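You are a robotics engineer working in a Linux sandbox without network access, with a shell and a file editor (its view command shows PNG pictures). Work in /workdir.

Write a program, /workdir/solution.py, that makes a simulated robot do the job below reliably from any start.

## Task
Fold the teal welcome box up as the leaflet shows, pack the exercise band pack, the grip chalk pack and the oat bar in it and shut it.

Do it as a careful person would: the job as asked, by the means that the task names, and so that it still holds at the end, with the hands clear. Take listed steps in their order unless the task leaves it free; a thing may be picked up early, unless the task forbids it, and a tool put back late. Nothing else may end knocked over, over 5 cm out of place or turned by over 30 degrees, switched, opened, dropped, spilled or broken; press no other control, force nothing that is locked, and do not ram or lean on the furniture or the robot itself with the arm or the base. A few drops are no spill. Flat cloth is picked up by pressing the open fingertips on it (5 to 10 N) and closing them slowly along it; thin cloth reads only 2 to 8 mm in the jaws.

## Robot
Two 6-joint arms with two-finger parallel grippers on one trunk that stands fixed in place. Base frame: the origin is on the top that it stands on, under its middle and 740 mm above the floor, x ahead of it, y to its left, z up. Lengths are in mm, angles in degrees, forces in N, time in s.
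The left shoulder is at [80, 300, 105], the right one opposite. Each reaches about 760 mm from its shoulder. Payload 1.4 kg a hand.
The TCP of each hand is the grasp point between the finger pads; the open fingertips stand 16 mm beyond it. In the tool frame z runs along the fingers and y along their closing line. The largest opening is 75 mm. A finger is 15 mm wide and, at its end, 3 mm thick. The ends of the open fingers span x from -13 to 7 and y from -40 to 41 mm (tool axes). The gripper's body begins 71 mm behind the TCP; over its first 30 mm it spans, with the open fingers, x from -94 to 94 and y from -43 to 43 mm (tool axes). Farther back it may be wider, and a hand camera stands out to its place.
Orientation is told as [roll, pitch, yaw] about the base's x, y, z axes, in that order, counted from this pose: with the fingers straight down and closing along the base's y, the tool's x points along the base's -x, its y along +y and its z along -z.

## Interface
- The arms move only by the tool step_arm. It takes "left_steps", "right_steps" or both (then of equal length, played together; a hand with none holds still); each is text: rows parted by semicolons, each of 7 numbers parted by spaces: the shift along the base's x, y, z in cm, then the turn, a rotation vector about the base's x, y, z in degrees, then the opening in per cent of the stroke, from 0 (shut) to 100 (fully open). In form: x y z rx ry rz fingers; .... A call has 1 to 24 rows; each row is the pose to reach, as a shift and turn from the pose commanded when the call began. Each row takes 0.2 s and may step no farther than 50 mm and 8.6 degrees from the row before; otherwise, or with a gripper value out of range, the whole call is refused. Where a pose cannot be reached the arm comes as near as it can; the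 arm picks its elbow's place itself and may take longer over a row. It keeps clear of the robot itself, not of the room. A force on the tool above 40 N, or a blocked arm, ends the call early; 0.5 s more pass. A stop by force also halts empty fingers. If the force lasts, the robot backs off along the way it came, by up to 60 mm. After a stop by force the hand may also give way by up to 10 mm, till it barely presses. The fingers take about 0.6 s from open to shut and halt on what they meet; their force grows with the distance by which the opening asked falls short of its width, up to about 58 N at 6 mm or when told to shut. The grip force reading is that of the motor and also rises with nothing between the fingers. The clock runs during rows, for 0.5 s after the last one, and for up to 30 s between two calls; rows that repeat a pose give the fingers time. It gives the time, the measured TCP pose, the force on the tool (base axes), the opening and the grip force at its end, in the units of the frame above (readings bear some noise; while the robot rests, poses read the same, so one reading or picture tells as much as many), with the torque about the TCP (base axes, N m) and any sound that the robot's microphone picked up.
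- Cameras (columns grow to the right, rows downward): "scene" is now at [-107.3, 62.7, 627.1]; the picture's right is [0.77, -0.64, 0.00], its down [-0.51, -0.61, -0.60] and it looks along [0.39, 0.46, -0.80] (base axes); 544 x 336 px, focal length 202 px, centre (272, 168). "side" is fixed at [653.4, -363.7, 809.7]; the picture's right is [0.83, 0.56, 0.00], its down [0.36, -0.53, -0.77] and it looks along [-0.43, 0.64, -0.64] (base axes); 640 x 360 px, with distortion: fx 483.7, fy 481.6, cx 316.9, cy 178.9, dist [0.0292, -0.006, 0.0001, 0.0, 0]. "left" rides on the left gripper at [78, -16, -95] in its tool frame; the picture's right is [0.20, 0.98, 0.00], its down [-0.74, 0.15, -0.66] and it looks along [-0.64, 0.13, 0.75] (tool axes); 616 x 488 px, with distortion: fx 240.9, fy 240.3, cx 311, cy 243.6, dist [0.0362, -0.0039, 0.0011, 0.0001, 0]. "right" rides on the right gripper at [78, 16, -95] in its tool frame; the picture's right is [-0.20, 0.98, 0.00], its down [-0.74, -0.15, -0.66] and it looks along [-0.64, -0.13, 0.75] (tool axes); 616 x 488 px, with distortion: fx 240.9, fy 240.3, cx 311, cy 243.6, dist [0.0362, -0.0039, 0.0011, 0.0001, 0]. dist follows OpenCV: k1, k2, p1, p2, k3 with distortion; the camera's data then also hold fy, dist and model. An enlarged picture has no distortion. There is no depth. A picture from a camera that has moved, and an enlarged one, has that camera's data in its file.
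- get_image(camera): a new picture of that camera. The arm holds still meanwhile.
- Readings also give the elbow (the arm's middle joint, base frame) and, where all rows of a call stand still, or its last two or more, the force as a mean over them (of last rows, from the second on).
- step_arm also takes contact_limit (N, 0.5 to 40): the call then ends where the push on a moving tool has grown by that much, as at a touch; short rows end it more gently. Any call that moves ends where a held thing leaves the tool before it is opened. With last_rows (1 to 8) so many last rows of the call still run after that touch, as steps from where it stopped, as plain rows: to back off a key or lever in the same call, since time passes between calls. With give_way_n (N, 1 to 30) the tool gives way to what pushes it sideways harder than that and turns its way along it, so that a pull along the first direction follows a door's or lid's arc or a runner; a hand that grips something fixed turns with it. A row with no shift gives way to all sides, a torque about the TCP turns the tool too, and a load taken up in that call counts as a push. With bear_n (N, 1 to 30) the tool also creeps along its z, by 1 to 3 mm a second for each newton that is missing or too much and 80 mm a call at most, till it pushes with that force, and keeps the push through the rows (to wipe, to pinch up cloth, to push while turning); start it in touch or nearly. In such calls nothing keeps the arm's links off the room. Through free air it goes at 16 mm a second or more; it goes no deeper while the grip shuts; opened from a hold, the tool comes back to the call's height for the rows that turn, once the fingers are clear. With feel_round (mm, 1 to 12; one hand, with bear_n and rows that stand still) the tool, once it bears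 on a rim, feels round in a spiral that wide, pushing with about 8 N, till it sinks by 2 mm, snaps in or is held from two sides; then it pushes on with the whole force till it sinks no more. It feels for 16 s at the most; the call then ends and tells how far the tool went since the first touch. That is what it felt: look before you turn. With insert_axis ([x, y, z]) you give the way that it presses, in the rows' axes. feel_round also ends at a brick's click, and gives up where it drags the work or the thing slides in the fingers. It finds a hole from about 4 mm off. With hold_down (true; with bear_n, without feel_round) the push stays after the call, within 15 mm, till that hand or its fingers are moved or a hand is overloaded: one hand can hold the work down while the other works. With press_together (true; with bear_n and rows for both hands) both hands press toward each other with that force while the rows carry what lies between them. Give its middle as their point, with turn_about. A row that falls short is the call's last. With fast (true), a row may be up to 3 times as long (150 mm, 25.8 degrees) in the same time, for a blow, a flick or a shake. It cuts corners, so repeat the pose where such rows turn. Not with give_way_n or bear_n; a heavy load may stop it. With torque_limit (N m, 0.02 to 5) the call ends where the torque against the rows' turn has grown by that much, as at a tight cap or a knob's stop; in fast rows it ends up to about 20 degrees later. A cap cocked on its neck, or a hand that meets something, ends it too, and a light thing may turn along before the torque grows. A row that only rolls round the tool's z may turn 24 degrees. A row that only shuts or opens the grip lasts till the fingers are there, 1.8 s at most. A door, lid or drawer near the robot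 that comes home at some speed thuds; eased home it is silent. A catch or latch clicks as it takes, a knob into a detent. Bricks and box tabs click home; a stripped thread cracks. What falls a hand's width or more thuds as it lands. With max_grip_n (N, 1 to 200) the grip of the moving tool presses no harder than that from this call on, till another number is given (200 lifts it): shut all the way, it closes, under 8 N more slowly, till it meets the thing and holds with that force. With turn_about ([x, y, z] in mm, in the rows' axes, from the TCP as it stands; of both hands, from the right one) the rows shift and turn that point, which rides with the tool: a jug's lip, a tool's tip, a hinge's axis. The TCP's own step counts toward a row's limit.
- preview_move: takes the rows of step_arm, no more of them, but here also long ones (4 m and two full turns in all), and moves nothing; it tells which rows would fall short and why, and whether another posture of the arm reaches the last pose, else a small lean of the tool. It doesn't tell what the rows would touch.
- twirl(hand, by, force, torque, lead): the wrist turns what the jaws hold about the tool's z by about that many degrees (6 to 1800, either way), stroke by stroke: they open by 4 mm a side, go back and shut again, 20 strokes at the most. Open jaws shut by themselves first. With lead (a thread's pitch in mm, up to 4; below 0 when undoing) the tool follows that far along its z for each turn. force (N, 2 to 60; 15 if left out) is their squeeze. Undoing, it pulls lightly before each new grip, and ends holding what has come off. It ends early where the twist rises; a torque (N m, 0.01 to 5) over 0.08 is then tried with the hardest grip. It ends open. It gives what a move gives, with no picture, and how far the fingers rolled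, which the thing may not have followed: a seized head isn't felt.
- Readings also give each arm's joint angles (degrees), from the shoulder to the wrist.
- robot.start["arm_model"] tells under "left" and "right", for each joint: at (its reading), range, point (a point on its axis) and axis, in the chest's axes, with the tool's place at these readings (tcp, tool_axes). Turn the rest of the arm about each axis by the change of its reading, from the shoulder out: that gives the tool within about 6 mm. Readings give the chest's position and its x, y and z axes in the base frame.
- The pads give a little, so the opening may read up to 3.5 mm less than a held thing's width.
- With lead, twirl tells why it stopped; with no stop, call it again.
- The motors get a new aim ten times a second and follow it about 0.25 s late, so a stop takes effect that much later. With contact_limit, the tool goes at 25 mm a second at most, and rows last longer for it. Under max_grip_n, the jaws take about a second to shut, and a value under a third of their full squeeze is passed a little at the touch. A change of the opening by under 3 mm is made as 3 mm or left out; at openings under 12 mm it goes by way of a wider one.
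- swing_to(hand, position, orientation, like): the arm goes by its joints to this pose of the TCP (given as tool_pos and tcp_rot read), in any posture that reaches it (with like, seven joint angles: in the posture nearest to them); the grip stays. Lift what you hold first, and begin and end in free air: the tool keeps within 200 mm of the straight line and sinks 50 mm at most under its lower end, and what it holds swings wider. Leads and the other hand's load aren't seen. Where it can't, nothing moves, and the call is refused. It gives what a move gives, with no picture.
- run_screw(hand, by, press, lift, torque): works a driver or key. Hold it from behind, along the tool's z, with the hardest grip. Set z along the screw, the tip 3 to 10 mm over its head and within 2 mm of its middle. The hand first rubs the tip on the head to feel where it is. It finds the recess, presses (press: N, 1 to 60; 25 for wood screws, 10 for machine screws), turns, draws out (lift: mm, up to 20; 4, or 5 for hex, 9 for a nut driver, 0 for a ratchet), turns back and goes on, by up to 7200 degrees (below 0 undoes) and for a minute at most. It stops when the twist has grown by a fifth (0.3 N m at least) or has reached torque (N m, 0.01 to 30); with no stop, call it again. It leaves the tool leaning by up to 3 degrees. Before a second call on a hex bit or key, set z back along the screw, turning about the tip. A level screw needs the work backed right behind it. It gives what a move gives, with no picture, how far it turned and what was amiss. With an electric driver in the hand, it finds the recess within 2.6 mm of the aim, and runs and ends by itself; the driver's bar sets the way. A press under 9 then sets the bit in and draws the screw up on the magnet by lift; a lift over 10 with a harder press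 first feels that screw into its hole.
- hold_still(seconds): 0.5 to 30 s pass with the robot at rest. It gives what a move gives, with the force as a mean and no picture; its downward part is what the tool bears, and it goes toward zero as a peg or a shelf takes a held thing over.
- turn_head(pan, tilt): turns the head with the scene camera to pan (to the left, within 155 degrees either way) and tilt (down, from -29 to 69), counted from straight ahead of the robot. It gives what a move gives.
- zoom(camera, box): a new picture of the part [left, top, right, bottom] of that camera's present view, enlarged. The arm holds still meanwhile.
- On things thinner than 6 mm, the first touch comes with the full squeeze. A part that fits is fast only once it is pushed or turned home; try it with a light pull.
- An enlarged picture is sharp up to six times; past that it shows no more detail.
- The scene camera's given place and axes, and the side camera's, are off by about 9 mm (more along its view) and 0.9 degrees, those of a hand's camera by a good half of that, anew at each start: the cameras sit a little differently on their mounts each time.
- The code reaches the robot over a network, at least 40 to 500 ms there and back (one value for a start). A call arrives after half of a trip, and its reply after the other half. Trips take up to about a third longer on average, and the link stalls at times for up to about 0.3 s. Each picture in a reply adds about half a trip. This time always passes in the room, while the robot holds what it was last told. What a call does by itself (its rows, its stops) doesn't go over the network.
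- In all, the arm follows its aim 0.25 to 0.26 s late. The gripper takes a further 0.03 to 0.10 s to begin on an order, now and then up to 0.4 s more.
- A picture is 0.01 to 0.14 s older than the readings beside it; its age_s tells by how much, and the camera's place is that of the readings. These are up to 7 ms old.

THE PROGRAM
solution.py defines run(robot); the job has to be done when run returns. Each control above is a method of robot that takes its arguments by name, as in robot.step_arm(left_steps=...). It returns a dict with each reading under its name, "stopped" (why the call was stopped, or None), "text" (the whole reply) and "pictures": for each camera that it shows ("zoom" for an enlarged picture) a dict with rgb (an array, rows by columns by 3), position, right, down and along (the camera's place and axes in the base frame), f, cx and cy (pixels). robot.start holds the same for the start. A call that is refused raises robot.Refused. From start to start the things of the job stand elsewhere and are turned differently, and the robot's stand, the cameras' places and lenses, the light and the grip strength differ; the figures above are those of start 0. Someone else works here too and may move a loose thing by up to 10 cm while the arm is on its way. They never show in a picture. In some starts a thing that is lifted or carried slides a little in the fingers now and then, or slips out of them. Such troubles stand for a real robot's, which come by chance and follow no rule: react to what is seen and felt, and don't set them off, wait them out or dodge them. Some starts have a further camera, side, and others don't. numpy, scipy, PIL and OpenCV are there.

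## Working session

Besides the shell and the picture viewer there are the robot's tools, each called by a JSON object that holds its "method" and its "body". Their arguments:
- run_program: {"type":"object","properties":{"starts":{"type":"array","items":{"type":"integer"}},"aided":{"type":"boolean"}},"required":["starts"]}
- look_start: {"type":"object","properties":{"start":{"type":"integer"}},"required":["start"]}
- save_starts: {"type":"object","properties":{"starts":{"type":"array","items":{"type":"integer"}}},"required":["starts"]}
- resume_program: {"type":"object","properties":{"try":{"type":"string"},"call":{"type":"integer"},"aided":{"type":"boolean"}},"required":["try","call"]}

Start 0 reads:
clock: 0.0
left_tool_pos: [396.6, 293.3, 112.0]
left_tcp_rot: [-0.7, 0.8, 0.4]
left_ft_force: [0.6, 0.4, 0.5]
left_wrist_torque: [-0.01, -0.01, 0.03]
left_finger_gap: 74.9
left_finger_force: 0.0
left_joint angles: [0.7, 25.1, 0.0, 77.0, 78.7, 89.3, 1.1]
left_elbow: [192.1, 298.0, 344.0]
right_tool_pos: [399.2, -294.0, 121.4]
right_tcp_rot: [0.8, 1.0, -0.4]
right_ft_force: [-0.1, 0.2, 0.0]
right_wrist_torque: [0.0, -0.01, -0.04]
right_finger_gap: 74.9
right_finger_force: 0.1
right_joint angles: [0.5, 26.0, 0.0, 73.6, 81.4, 89.2, 0.9]
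right_elbow: [196.1, -299.0, 341.9]
chest position: [-0.1, 0.0, 105.1]
chest axes: [[1.0, 0.0, 0.0], [0.0, 1.0, 0.0], [0.0, 0.0, 1.0]]
head pan, tilt: [50.0, 52.9]
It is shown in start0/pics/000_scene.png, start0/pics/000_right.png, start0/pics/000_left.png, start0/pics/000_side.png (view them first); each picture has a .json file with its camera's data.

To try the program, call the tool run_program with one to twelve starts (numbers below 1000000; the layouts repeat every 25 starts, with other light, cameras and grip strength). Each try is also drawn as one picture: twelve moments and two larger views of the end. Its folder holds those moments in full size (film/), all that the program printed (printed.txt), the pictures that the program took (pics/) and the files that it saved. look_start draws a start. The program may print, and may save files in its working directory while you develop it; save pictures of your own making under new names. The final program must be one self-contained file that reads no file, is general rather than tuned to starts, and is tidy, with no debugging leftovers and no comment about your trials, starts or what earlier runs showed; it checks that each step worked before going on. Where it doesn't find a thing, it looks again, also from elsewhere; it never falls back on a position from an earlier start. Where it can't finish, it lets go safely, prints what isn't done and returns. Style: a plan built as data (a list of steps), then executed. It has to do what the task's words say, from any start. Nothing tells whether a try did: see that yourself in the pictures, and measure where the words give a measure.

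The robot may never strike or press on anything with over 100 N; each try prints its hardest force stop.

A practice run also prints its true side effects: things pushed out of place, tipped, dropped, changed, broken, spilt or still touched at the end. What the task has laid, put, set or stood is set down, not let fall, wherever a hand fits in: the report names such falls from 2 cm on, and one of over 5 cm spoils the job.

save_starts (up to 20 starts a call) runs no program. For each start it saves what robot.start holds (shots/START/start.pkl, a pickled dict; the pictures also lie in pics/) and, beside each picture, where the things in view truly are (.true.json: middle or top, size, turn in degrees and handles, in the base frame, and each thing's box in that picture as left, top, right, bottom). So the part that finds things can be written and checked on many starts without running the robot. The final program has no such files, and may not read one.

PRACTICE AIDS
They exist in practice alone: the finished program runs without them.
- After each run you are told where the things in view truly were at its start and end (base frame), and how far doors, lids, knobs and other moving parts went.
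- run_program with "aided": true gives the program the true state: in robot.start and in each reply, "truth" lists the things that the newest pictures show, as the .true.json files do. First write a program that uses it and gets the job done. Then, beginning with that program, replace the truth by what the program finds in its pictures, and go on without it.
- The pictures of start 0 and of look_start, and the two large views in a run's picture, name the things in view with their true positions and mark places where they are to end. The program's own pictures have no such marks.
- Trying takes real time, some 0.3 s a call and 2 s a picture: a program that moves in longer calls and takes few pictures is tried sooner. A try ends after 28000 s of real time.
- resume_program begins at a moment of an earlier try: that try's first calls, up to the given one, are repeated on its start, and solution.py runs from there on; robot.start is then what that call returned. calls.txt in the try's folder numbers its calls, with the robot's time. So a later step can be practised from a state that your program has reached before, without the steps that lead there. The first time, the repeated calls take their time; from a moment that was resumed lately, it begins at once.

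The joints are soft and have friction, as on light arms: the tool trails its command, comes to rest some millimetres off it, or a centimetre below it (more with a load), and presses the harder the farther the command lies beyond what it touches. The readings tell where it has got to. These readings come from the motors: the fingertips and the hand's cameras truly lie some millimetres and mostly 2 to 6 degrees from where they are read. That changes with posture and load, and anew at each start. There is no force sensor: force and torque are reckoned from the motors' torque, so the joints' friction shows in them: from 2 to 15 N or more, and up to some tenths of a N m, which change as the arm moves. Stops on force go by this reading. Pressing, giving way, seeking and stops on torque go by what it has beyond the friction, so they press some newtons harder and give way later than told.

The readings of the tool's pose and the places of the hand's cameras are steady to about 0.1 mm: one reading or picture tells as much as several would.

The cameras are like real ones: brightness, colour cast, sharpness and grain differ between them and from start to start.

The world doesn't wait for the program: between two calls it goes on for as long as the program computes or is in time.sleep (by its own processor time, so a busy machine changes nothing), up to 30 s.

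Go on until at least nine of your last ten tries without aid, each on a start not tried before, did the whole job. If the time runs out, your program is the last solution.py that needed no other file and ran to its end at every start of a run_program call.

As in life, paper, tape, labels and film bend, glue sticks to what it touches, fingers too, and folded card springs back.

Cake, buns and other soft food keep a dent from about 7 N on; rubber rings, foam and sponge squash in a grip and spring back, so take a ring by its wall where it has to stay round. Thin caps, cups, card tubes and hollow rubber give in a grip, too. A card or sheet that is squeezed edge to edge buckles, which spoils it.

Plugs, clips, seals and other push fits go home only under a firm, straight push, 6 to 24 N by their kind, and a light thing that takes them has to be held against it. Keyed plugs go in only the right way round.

```bash
cd /workdir; ls -laR . | head -60; cat start0/pics/*.json; nproc; free -g; python3 -c "import sys, numpy, scipy, cv2, PIL; print(sys.version, numpy.__version__, scipy.__version__, cv2.__version__)"
```

```text
.:
total 16
drwxr-xr-x  4 agent agent 4096 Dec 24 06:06 .
drwxr-xr-x 22 root  root  4096 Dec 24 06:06 ..
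drwxr-xr-x  2 agent agent 4096 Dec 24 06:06 pics
drwxr-xr-x  3 agent agent 4096 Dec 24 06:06 start0

./pics:
total 8
drwxr-xr-x 2 agent agent 4096 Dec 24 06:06 .
drwxr-xr-x 4 agent agent 4096 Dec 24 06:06 ..

./start0:
total 12
drwxr-xr-x 3 agent agent 4096 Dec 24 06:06 .
drwxr-xr-x 4 agent agent 4096 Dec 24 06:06 ..
drwxr-xr-x 2 agent agent 4096 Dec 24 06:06 pics

./start0/pics:
total 1392
drwxr-xr-x 2 agent agent   4096 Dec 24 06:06 .
drwxr-xr-x 3 agent agent   4096 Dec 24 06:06 ..
-rw-r--r-- 1 agent agent    273 Jan  1  1970 000_left.json
-rw-r--r-- 1 agent agent 420013 Jan  1  1970 000_left.png
-rw-r--r-- 1 agent agent    274 Jan  1  1970 000_right.json
-rw-r--r-- 1 agent agent 311238 Jan  1  1970 000_right.png
-rw-r--r-- 1 agent agent    195 Jan  1  1970 000_scene.json
-rw-r--r-- 1 agent agent 315567 Jan  1  1970 000_scene.png
-rw-r--r-- 1 agent agent    268 Jan  1  1970 000_side.json
-rw-r--r-- 1 agent agent 346896 Jan  1  1970 000_side.png
{"position": [319.9, 277.7, 208.3], "right": [-0.2084, 0.978, -0.0091], "down": [0.7468, 0.1651, 0.6442], "along": [0.6315, 0.1275, -0.7648], "f": 240.9, "cx": 311.0, "cy": 243.6, "fy": 240.3, "dist": [0.0362, -0.0039, 0.0011, 0.0001, 0], "model": "radial", "age_s": 0.031}{"position": [323.0, -278.2, 217.8], "right": [0.2109, 0.9775, 0.0098], "down": [0.7487, -0.168, 0.6412], "along": [0.6284, -0.1279, -0.7673], "f": 240.9, "cx": 311.0, "cy": 243.6, "fy": 240.3, "dist": [0.0362, -0.0039, 0.0011, 0.0001, 0], "model": "radial", "age_s": 0.043}{"position": [-107.3, 62.7, 627.1], "right": [0.7657, -0.6432, 0.0], "down": [-0.5129, -0.6106, -0.6035], "along": [0.3882, 0.4621, -0.7974], "f": 201.8, "cx": 272.0, "cy": 168.0, "age_s": 0.036}{"position": [653.4, -363.7, 809.7], "right": [0.8259, 0.5638, 0.0], "down": [0.3598, -0.5271, -0.7698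], "along": [-0.434, 0.6358, -0.6382], "f": 483.7, "cx": 316.9, "cy": 178.9, "fy": 481.6, "dist": [0.0292, -0.006, 0.0001, 0.0, 0], "model": "radial", "age_s": 0.041}2
               total        used        free      shared  buff/cache   available
Mem:               3           0           3           0           0           3
Swap:              0           0           0
3.13.15 (main, Aug  5 2026, 12:25:43) [GCC 15.3.0] 2.3.5 1.16.1 4.12.0
```

View /workdir/start0/pics/000_scene.png

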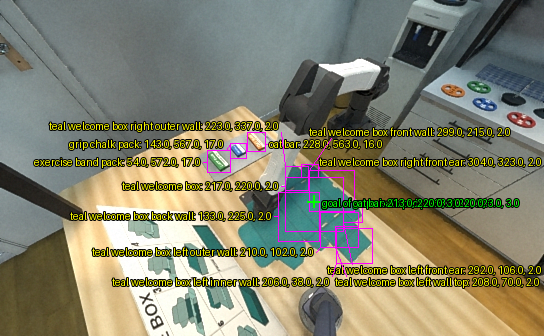

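View /workdir/start0/pics/000_side.png

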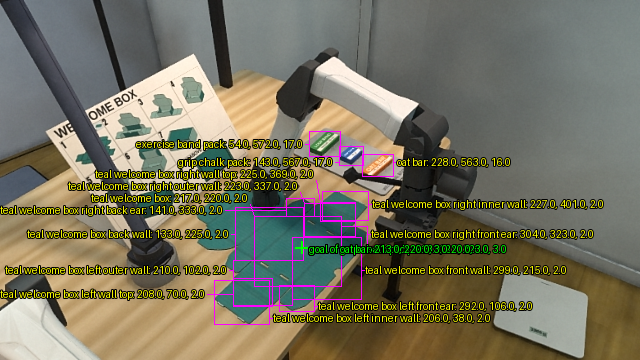

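View /workdir/start0/pics/000_left.png

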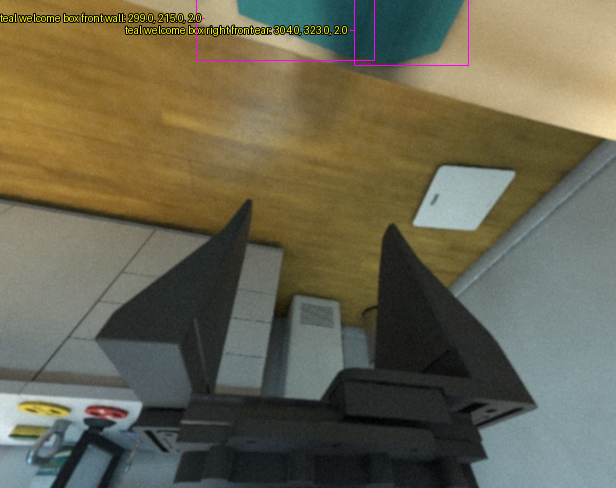

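View /workdir/start0/pics/000_right.png

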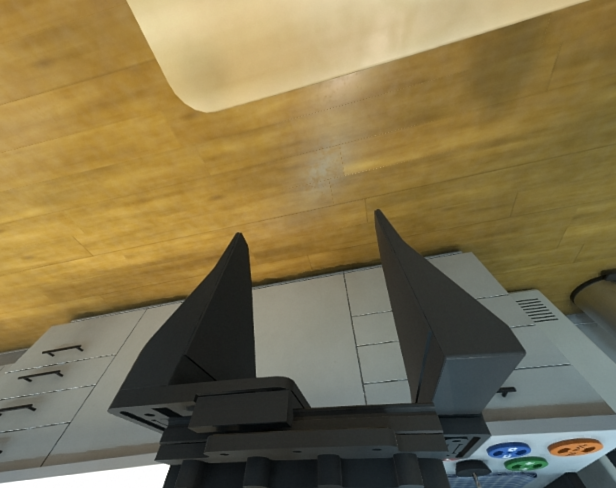

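{"method": "save_starts", "body": {"starts": [0,1,2,3,4,5,6,7,8,9,10,11,12,13,14,15,16,17,18,19]}}

```text
shots/0: start.pkl, pics/000_scene.true.json, pics/000_right.true.json, pics/000_left.true.json, pics/000_side.true.json
shots/1: start.pkl, pics/000_scene.true.json, pics/000_right.true.json, pics/000_left.true.json, pics/000_side.true.json
shots/2: start.pkl, pics/000_scene.true.json, pics/000_right.true.json, pics/000_left.true.json, pics/000_side.true.json
shots/3: start.pkl, pics/000_scene.true.json, pics/000_right.true.json, pics/000_left.true.json, pics/000_side.true.json
shots/4: start.pkl, pics/000_scene.true.json, pics/000_right.true.json, pics/000_left.true.json, pics/000_side.true.json
shots/5: start.pkl, pics/000_scene.true.json, pics/000_right.true.json, pics/000_left.true.json, pics/000_side.true.json
shots/6: start.pkl, pics/000_scene.true.json, pics/000_right.true.json, pics/000_left.true.json, pics/000_side.true.json
shots/7: start.pkl, pics/000_scene.true.json, pics/000_right.true.json, pics/000_left.true.json, pics/000_side.true.json
shots/8: start.pkl, pics/000_scene.true.json, pics/000_right.true.json, pics/000_left.true.json, pics/000_side.true.json
shots/9: start.pkl, pics/000_scene.true.json, pics/000_right.true.json, pics/000_left.true.json, pics/000_side.true.json
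shots/10: start.pkl, pics/000_scene.true.json, pics/000_right.true.json, pics/000_left.true.json, pics/000_side.true.json
shots/11: start.pkl, pics/000_scene.true.json, pics/000_right.true.json, pics/000_left.true.json, pics/000_side.true.json
shots/12: start.pkl, pics/000_scene.true.json, pics/000_right.true.json, pics/000_left.true.json, pics/000_side.true.json
shots/13: start.pkl, pics/000_scene.true.json, pics/000_right.true.json, pics/000_left.true.json, pics/000_side.true.json
shots/14: start.pkl, pics/000_scene.true.json, pics/000_right.true.json, pics/000_left.true.json, pics/000_side.true.json
shots/15: start.pkl, pics/000_scene.true.json, pics/000_right.true.json, pics/000_left.true.json, pics/000_side.true.json
shots/16: start.pkl, pics/000_scene.true.json, pics/000_right.true.json, pics/000_left.true.json, pics/000_side.true.json
shots/17: start.pkl, pics/000_scene.true.json, pics/000_right.true.json, pics/000_left.true.json, pics/000_side.true.json
shots/18: start.pkl, pics/000_scene.true.json, pics/000_right.true.json, pics/000_left.true.json, pics/000_side.true.json
shots/19: start.pkl, pics/000_scene.true.json, pics/000_right.true.json, pics/000_left.true.json, pics/000_side.true.json
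```

{"method": "look_start", "body": {"start": 1}}

```text
clock: 0.0
left_tool_pos: [397.8, 293.0, 115.1]
left_tcp_rot: [-0.8, 0.6, 0.2]
left_ft_force: [-0.2, -0.1, 0.8]
left_wrist_torque: [-0.01, 0.01, -0.02]
left_finger_gap: 74.9
left_finger_force: 0.1
left_joint angles: [0.6, 25.2, 0.0, 76.1, 79.3, 89.2, 0.9]
left_elbow: [192.0, 297.9, 344.0]
right_tool_pos: [398.3, -293.6, 122.8]
right_tcp_rot: [0.9, 0.8, -0.5]
right_ft_force: [-0.2, 0.8, 0.1]
right_wrist_torque: [0.03, -0.04, 0.02]
right_finger_gap: 74.9
right_finger_force: 0.2
right_joint angles: [0.5, 25.6, 0.0, 73.8, 81.4, 89.1, 1.0]
right_elbow: [193.9, -298.9, 343.0]
chest position: [0.1, -0.1, 105.1]
chest axes: [[1.0, 0.0, 0.0], [0.0, 1.0, 0.0], [0.0, 0.0, 1.0]]
head pan, tilt: [29.5, 55.0]
pictures: runs/002_start1/pics/000_scene.png, runs/002_start1/pics/000_right.png, runs/002_start1/pics/000_left.png, runs/002_start1/pics/000_side.png
```

{"method": "save_starts", "body": {"starts": [20,21,22,23,24,25,26,27,28,29,30,31,32,33,34,35,36,37,38,39]}}

```text
shots/20: start.pkl, pics/000_scene.true.json, pics/000_right.true.json, pics/000_left.true.json, pics/000_side.true.json
shots/21: start.pkl, pics/000_scene.true.json, pics/000_right.true.json, pics/000_left.true.json, pics/000_side.true.json
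shots/22: start.pkl, pics/000_scene.true.json, pics/000_right.true.json, pics/000_left.true.json, pics/000_side.true.json
shots/23: start.pkl, pics/000_scene.true.json, pics/000_right.true.json, pics/000_left.true.json, pics/000_side.true.json
shots/24: start.pkl, pics/000_scene.true.json, pics/000_right.true.json, pics/000_left.true.json, pics/000_side.true.json
shots/25: start.pkl, pics/000_scene.true.json, pics/000_right.true.json, pics/000_left.true.json, pics/000_side.true.json
shots/26: start.pkl, pics/000_scene.true.json, pics/000_right.true.json, pics/000_left.true.json, pics/000_side.true.json
shots/27: start.pkl, pics/000_scene.true.json, pics/000_right.true.json, pics/000_left.true.json, pics/000_side.true.json
shots/28: start.pkl, pics/000_scene.true.json, pics/000_right.true.json, pics/000_left.true.json, pics/000_side.true.json
shots/29: start.pkl, pics/000_scene.true.json, pics/000_right.true.json, pics/000_left.true.json, pics/000_side.true.json
shots/30: start.pkl, pics/000_scene.true.json, pics/000_right.true.json, pics/000_left.true.json, pics/000_side.true.json
shots/31: start.pkl, pics/000_scene.true.json, pics/000_right.true.json, pics/000_left.true.json, pics/000_side.true.json
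shots/32: start.pkl, pics/000_scene.true.json, pics/000_right.true.json, pics/000_left.true.json, pics/000_side.true.json
shots/33: start.pkl, pics/000_scene.true.json, pics/000_right.true.json, pics/000_left.true.json, pics/000_side.true.json
shots/34: start.pkl, pics/000_scene.true.json, pics/000_right.true.json, pics/000_left.true.json, pics/000_side.true.json
shots/35: start.pkl, pics/000_scene.true.json, pics/000_right.true.json, pics/000_left.true.json, pics/000_side.true.json
shots/36: start.pkl, pics/000_scene.true.json, pics/000_right.true.json, pics/000_left.true.json, pics/000_side.true.json
shots/37: start.pkl, pics/000_scene.true.json, pics/000_right.true.json, pics/000_left.true.json, pics/000_side.true.json
shots/38: start.pkl, pics/000_scene.true.json, pics/000_right.true.json, pics/000_left.true.json, pics/000_side.true.json
shots/39: start.pkl, pics/000_scene.true.json, pics/000_right.true.json, pics/000_left.true.json, pics/000_side.true.json
```

```bash
cd /workdir; ls -R shots/0 runs pics; cat shots/0/pics/000_scene.true.json; echo; python3 -c "
import pickle
d=pickle.load(open('shots/0/start.pkl','rb'))
for k,v in d.items():
    if k=='pictures':
        for c,p in v.items(): print(c,{a:(b if a!='rgb' else b.shape) for a,b in p.items()})
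    else: print(k,repr(v))
"
```

```text
pics:

runs:
002_start1

runs/002_start1:
pics

runs/002_start1/pics:
000_left.json
000_left.png
000_right.json
000_right.png
000_scene.json
000_scene.png
000_side.json
000_side.png

shots/0:
pics
start.pkl

shots/0/pics:
000_left.json
000_left.png
000_left.true.json
000_right.json
000_right.png
000_right.true.json
000_scene.json
000_scene.png
000_scene.true.json
000_side.json
000_side.png
000_side.true.json
{"time_s": 0.0, "things": [{"name": "teal welcome box", "centre": [217.0, 220.0, 2.0], "size": [176.0, 108.0, 3.0], "yaw": 87.0, "tilt": 0, "foot_top_z": [0.0, 3.0], "box": [285, 177, 343, 231]}, {"name": "exercise band pack", "centre": [54.0, 572.0, 17.0], "size": [95.0, 42.0, 17.0], "yaw": 91.0, "tilt": 0, "foot_top_z": [8.0, 25.0], "box": [207, 150, 230, 172]}, {"name": "teal welcome box inside", "top": [213.0, 220.0, 3.0], "size": [132.0, 81.0], "yaw": 87.0}, {"name": "grip chalk pack", "centre": [143.0, 567.0, 17.0], "size": [55.0, 40.0, 17.0], "yaw": 87.0, "tilt": 0, "foot_top_z": [8.0, 25.0], "box": [230, 143, 246, 158]}, {"name": "oat bar", "centre": [228.0, 563.0, 16.0], "size": [100.0, 32.0, 16.0], "yaw": 84.0, "tilt": 0, "foot_top_z": [8.0, 24.0], "box": [247, 132, 265, 151]}, {"name": "teal welcome box right front ear", "centre": [304.0, 323.0, 2.0], "handles": [[302.0, 342.0, 2.0]], "moves": "turns", "axis": [1.0, -0.06, 0.0], "pivot": [305.0, 299.0, 2.0], "now": -0.0, "shut_open": [90.0, 0.0], "box": [301, 164, 318, 177]}, {"name": "teal welcome box front wall", "centre": [299.0, 215.0, 2.0], "moves": "turns", "axis": [-0.06, -1.0, 0.0], "pivot": [270.0, 217.0, 2.0], "now": 0.0, "shut_open": [90.0, 0.0], "box": [309, 170, 354, 211]}, {"name": "teal welcome box right outer wall", "centre": [223.0, 337.0, 2.0], "moves":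 "turns", "axis": [1.0, -0.06, 0.0], "pivot": [222.0, 308.0, 2.0], "now": -0.0, "shut_open": [90.0, 0.0], "box": [285, 166, 308, 190]}, {"name": "teal welcome box right wall top", "centre": [225.0, 369.0, 2.0], "moves": "turns", "axis": [1.0, -0.06, 0.0], "pivot": [225.0, 366.0, 2.0], "now": 0.0, "shut_open": [90.0, 0.0]}, {"name": "teal welcome box right inner wall", "centre": [227.0, 401.0, 2.0], "handles": [[229.0, 422.0, 2.0]], "moves": "turns", "axis": [1.0, -0.06, 0.0], "pivot": [226.0, 373.0, 2.0], "now": 0.0, "shut_open": [90.0, 0.0]}, {"name": "teal welcome box left front ear", "centre": [292.0, 106.0, 2.0], "handles": [[287.0, 88.0, 2.0]], "moves": "turns", "axis": [-1.0, 0.06, 0.0], "pivot": [295.0, 130.0, 2.0], "now": -0.0, "shut_open": [90.0, 0.0], "box": [343, 202, 362, 222]}, {"name": "teal welcome box right back ear", "centre": [141.0, 333.0, 2.0], "handles": [[146.0, 351.0, 2.0]], "moves": "turns", "axis": [1.0, -0.06, 0.0], "pivot": [138.0, 309.0, 2.0], "now": 0.0, "shut_open": [90.0, 0.0]}, {"name": "teal welcome box left outer wall", "centre": [210.0, 102.0, 2.0], "moves": "turns", "axis": [-1.0, 0.06, 0.0], "pivot": [211.0, 132.0, 2.0], "now": -0.0, "shut_open": [90.0, 0.0], "box": [320, 212, 358, 247]}, {"name": "teal welcome box back wall", "centre": [133.0, 225.0, 2.0], "moves": "turns", "axis": [0.06, 1.0, 0.0], "pivot": [163.0, 223.0, 2.0], "now": -0.0, "shut_open": [90.0, 0.0], "box": [278, 192, 319, 241]}, {"name": "teal welcome box left wall top", "centre": [208.0, 70.0, 2.0], "moves": "turns", "axis": [-1.0, 0.06, 0.0], "pivot": [208.0, 74.0, 2.0], "now": 0.0, "shut_open": [90.0, 0.0], "box": [335, 226, 358, 247]}, {"name": "teal welcome box left inner wall", "centre": [206.0, 38.0, 2.0], "handles": [[204.0, 18.0, 2.0]], "moves": "turns", "axis":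 [-1.0, 0.06, 0.0], "pivot": [207.0, 67.0, 2.0], "now": 0.0, "shut_open": [90.0, 0.0], "box": [336, 228, 372, 263]}]}
stopped None
text 'clock: 0.0\nleft_tool_pos: [396.6, 293.3, 112.0]\nleft_tcp_rot: [-0.7, 0.8, 0.4]\nleft_ft_force: [0.6, 0.4, 0.5]\nleft_wrist_torque: [-0.01, -0.01, 0.03]\nleft_finger_gap: 74.9\nleft_finger_force: 0.0\nleft_joint angles: [0.7, 25.1, 0.0, 77.0, 78.7, 89.3, 1.1]\nleft_elbow: [192.1, 298.0, 344.0]\nright_tool_pos: [399.2, -294.0, 121.4]\nright_tcp_rot: [0.8, 1.0, -0.4]\nright_ft_force: [-0.1, 0.2, 0.0]\nright_wrist_torque: [0.0, -0.01, -0.04]\nright_finger_gap: 74.9\nright_finger_force: 0.1\nright_joint angles: [0.5, 26.0, 0.0, 73.6, 81.4, 89.2, 0.9]\nright_elbow: [196.1, -299.0, 341.9]\nchest position: [-0.1, 0.0, 105.1]\nchest axes: [[1.0, 0.0, 0.0], [0.0, 1.0, 0.0], [0.0, 0.0, 1.0]]\nhead pan, tilt: [50.0, 52.9]'
clock 0.0
left_tool_pos [396.6, 293.3, 112.0]
left_tcp_rot [-0.7, 0.8, 0.4]
left_ft_force [0.6, 0.4, 0.5]
left_wrist_torque [-0.01, -0.01, 0.03]
left_finger_gap 74.9
left_finger_force 0.0
left_joint angles [0.7, 25.1, 0.0, 77.0, 78.7, 89.3, 1.1]
left_elbow [192.1, 298.0, 344.0]
right_tool_pos [399.2, -294.0, 121.4]
right_tcp_rot [0.8, 1.0, -0.4]
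right_ft_force [-0.1, 0.2, 0.0]
right_wrist_torque [0.0, -0.01, -0.04]
right_finger_gap 74.9
right_finger_force 0.1
right_joint angles [0.5, 26.0, 0.0, 73.6, 81.4, 89.2, 0.9]
right_elbow [196.1, -299.0, 341.9]
chest position [-0.1, 0.0, 105.1]
chest axes [[1.0, 0.0, 0.0], [0.0, 1.0, 0.0], [0.0, 0.0, 1.0]]
head pan, tilt [50.0, 52.9]
scene {'position': array([-107.3,   62.7,  627.1]), 'right': array([ 0.7657, -0.6432,  0.    ]), 'down': array([-0.5129, -0.6106, -0.6035]), 'along': array([ 0.3882,  0.4621, -0.7974]), 'f': 201.8, 'cx': 272.0, 'cy': 168.0, 'age_s': 0.036, 'rgb': (336, 544, 3)}
right {'position': array([ 323. , -278.2,  217.8]), 'right': array([0.2109, 0.9775, 0.0098]), 'down': array([ 0.7487, -0.168 ,  0.6412]), 'along': array([ 0.6284, -0.1279, -0.7673]), 'f': 240.9, 'cx': 311.0, 'cy': 243.6, 'fy': 240.3, 'dist': array([ 0.0362, -0.0039,  0.0011,  0.0001,  0.    ]), 'model': 'radial', 'age_s': 0.043, 'rgb': (488, 616, 3)}
left {'position': array([319.9, 277.7, 208.3]), 'right': array([-0.2084,  0.978 , -0.0091]), 'down': array([0.7468, 0.1651, 0.6442]), 'along': array([ 0.6315,  0.1275, -0.7648]), 'f': 240.9, 'cx': 311.0, 'cy': 243.6, 'fy': 240.3, 'dist': array([ 0.0362, -0.0039,  0.0011,  0.0001,  0.    ]), 'model': 'radial', 'age_s': 0.031, 'rgb': (488, 616, 3)}
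side {'position': array([ 653.4, -363.7,  809.7]), 'right': array([0.8259, 0.5638, 0.    ]), 'down': array([ 0.3598, -0.5271, -0.7698]), 'along': array([-0.434 ,  0.6358, -0.6382]), 'f': 483.7, 'cx': 316.9, 'cy': 178.9, 'fy': 481.6, 'dist': array([ 0.0292, -0.006 ,  0.0001,  0.    ,  0.    ]), 'model': 'radial', 'age_s': 0.041, 'rgb': (360, 640, 3)}
arm_model {'left': {'at': [0.66, 25.08, 0.0, 76.97, 78.71, 89.29, 1.07], 'range': [[-148.0, 173.0], [-88.0, 118.0], [0.0, 0.0], [2.0, 175.0], [-88.0, 88.0], [2.0, 178.0], [-118.0, 118.0]], 'point': [[60.0, 300.0, -40.9], [80.0, 299.7, 0.0], [80.0, 299.7, 0.0], [191.9, 298.5, 239.1], [444.0, 295.6, 246.7], [482.5, 295.2, 172.2], [442.5, 295.2, 137.4]], 'axis': [[0.0, 0.0, -1.0], [0.0114, 0.9999, 0.0], [0.0, 0.0, 0.0], [0.0114, 0.9999, 0.0], [0.0114, 0.9999, 0.0], [0.9998, -0.0114, -0.0133], [0.0134, 0.0123, 0.9998]], 'slides': [False, False, False, False, False, False, False], 'tcp': [396.8, 293.3, 7.0], 'tool_axes': [[-0.9999, -0.0072, 0.0135], [-0.0074, 0.9999, -0.0122], [-0.0134, -0.0123, -0.9998]]}, 'right': {'at': [0.5, 26.01, 0.0, 73.56, 81.39, 89.21, 0.87], 'range': [[-148.0, 173.0], [-88.0, 118.0], [0.0, 0.0], [2.0, 175.0], [-88.0, 88.0], [2.0, 178.0], [-118.0, 118.0]], 'point': [[60.0, -300.0, -40.9], [80.0, -299.8, 0.0], [80.0, -299.8, 0.0], [195.7, -298.8, 237.3], [447.3, -296.6, 255.8], [485.6, -296.3, 181.1], [445.5, -296.1, 146.5]], 'axis': [[0.0, 0.0, 1.0], [-0.0087, 1.0, 0.0], [0.0, 0.0, 0.0], [-0.0087, 1.0, 0.0], [-0.0087, 1.0, 0.0], [-0.9998, -0.0087, 0.0166], [-0.0168, 0.0137, -0.9998]], 'slides': [False, False, False, False, False, False, False], 'tcp': [399.3, -294.1, 16.3], 'tool_axes': [[-0.9998, 0.0065, 0.0169], [0.0067, 0.9999, 0.0136], [-0.0168, 0.0137, -0.9998]]}}
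```

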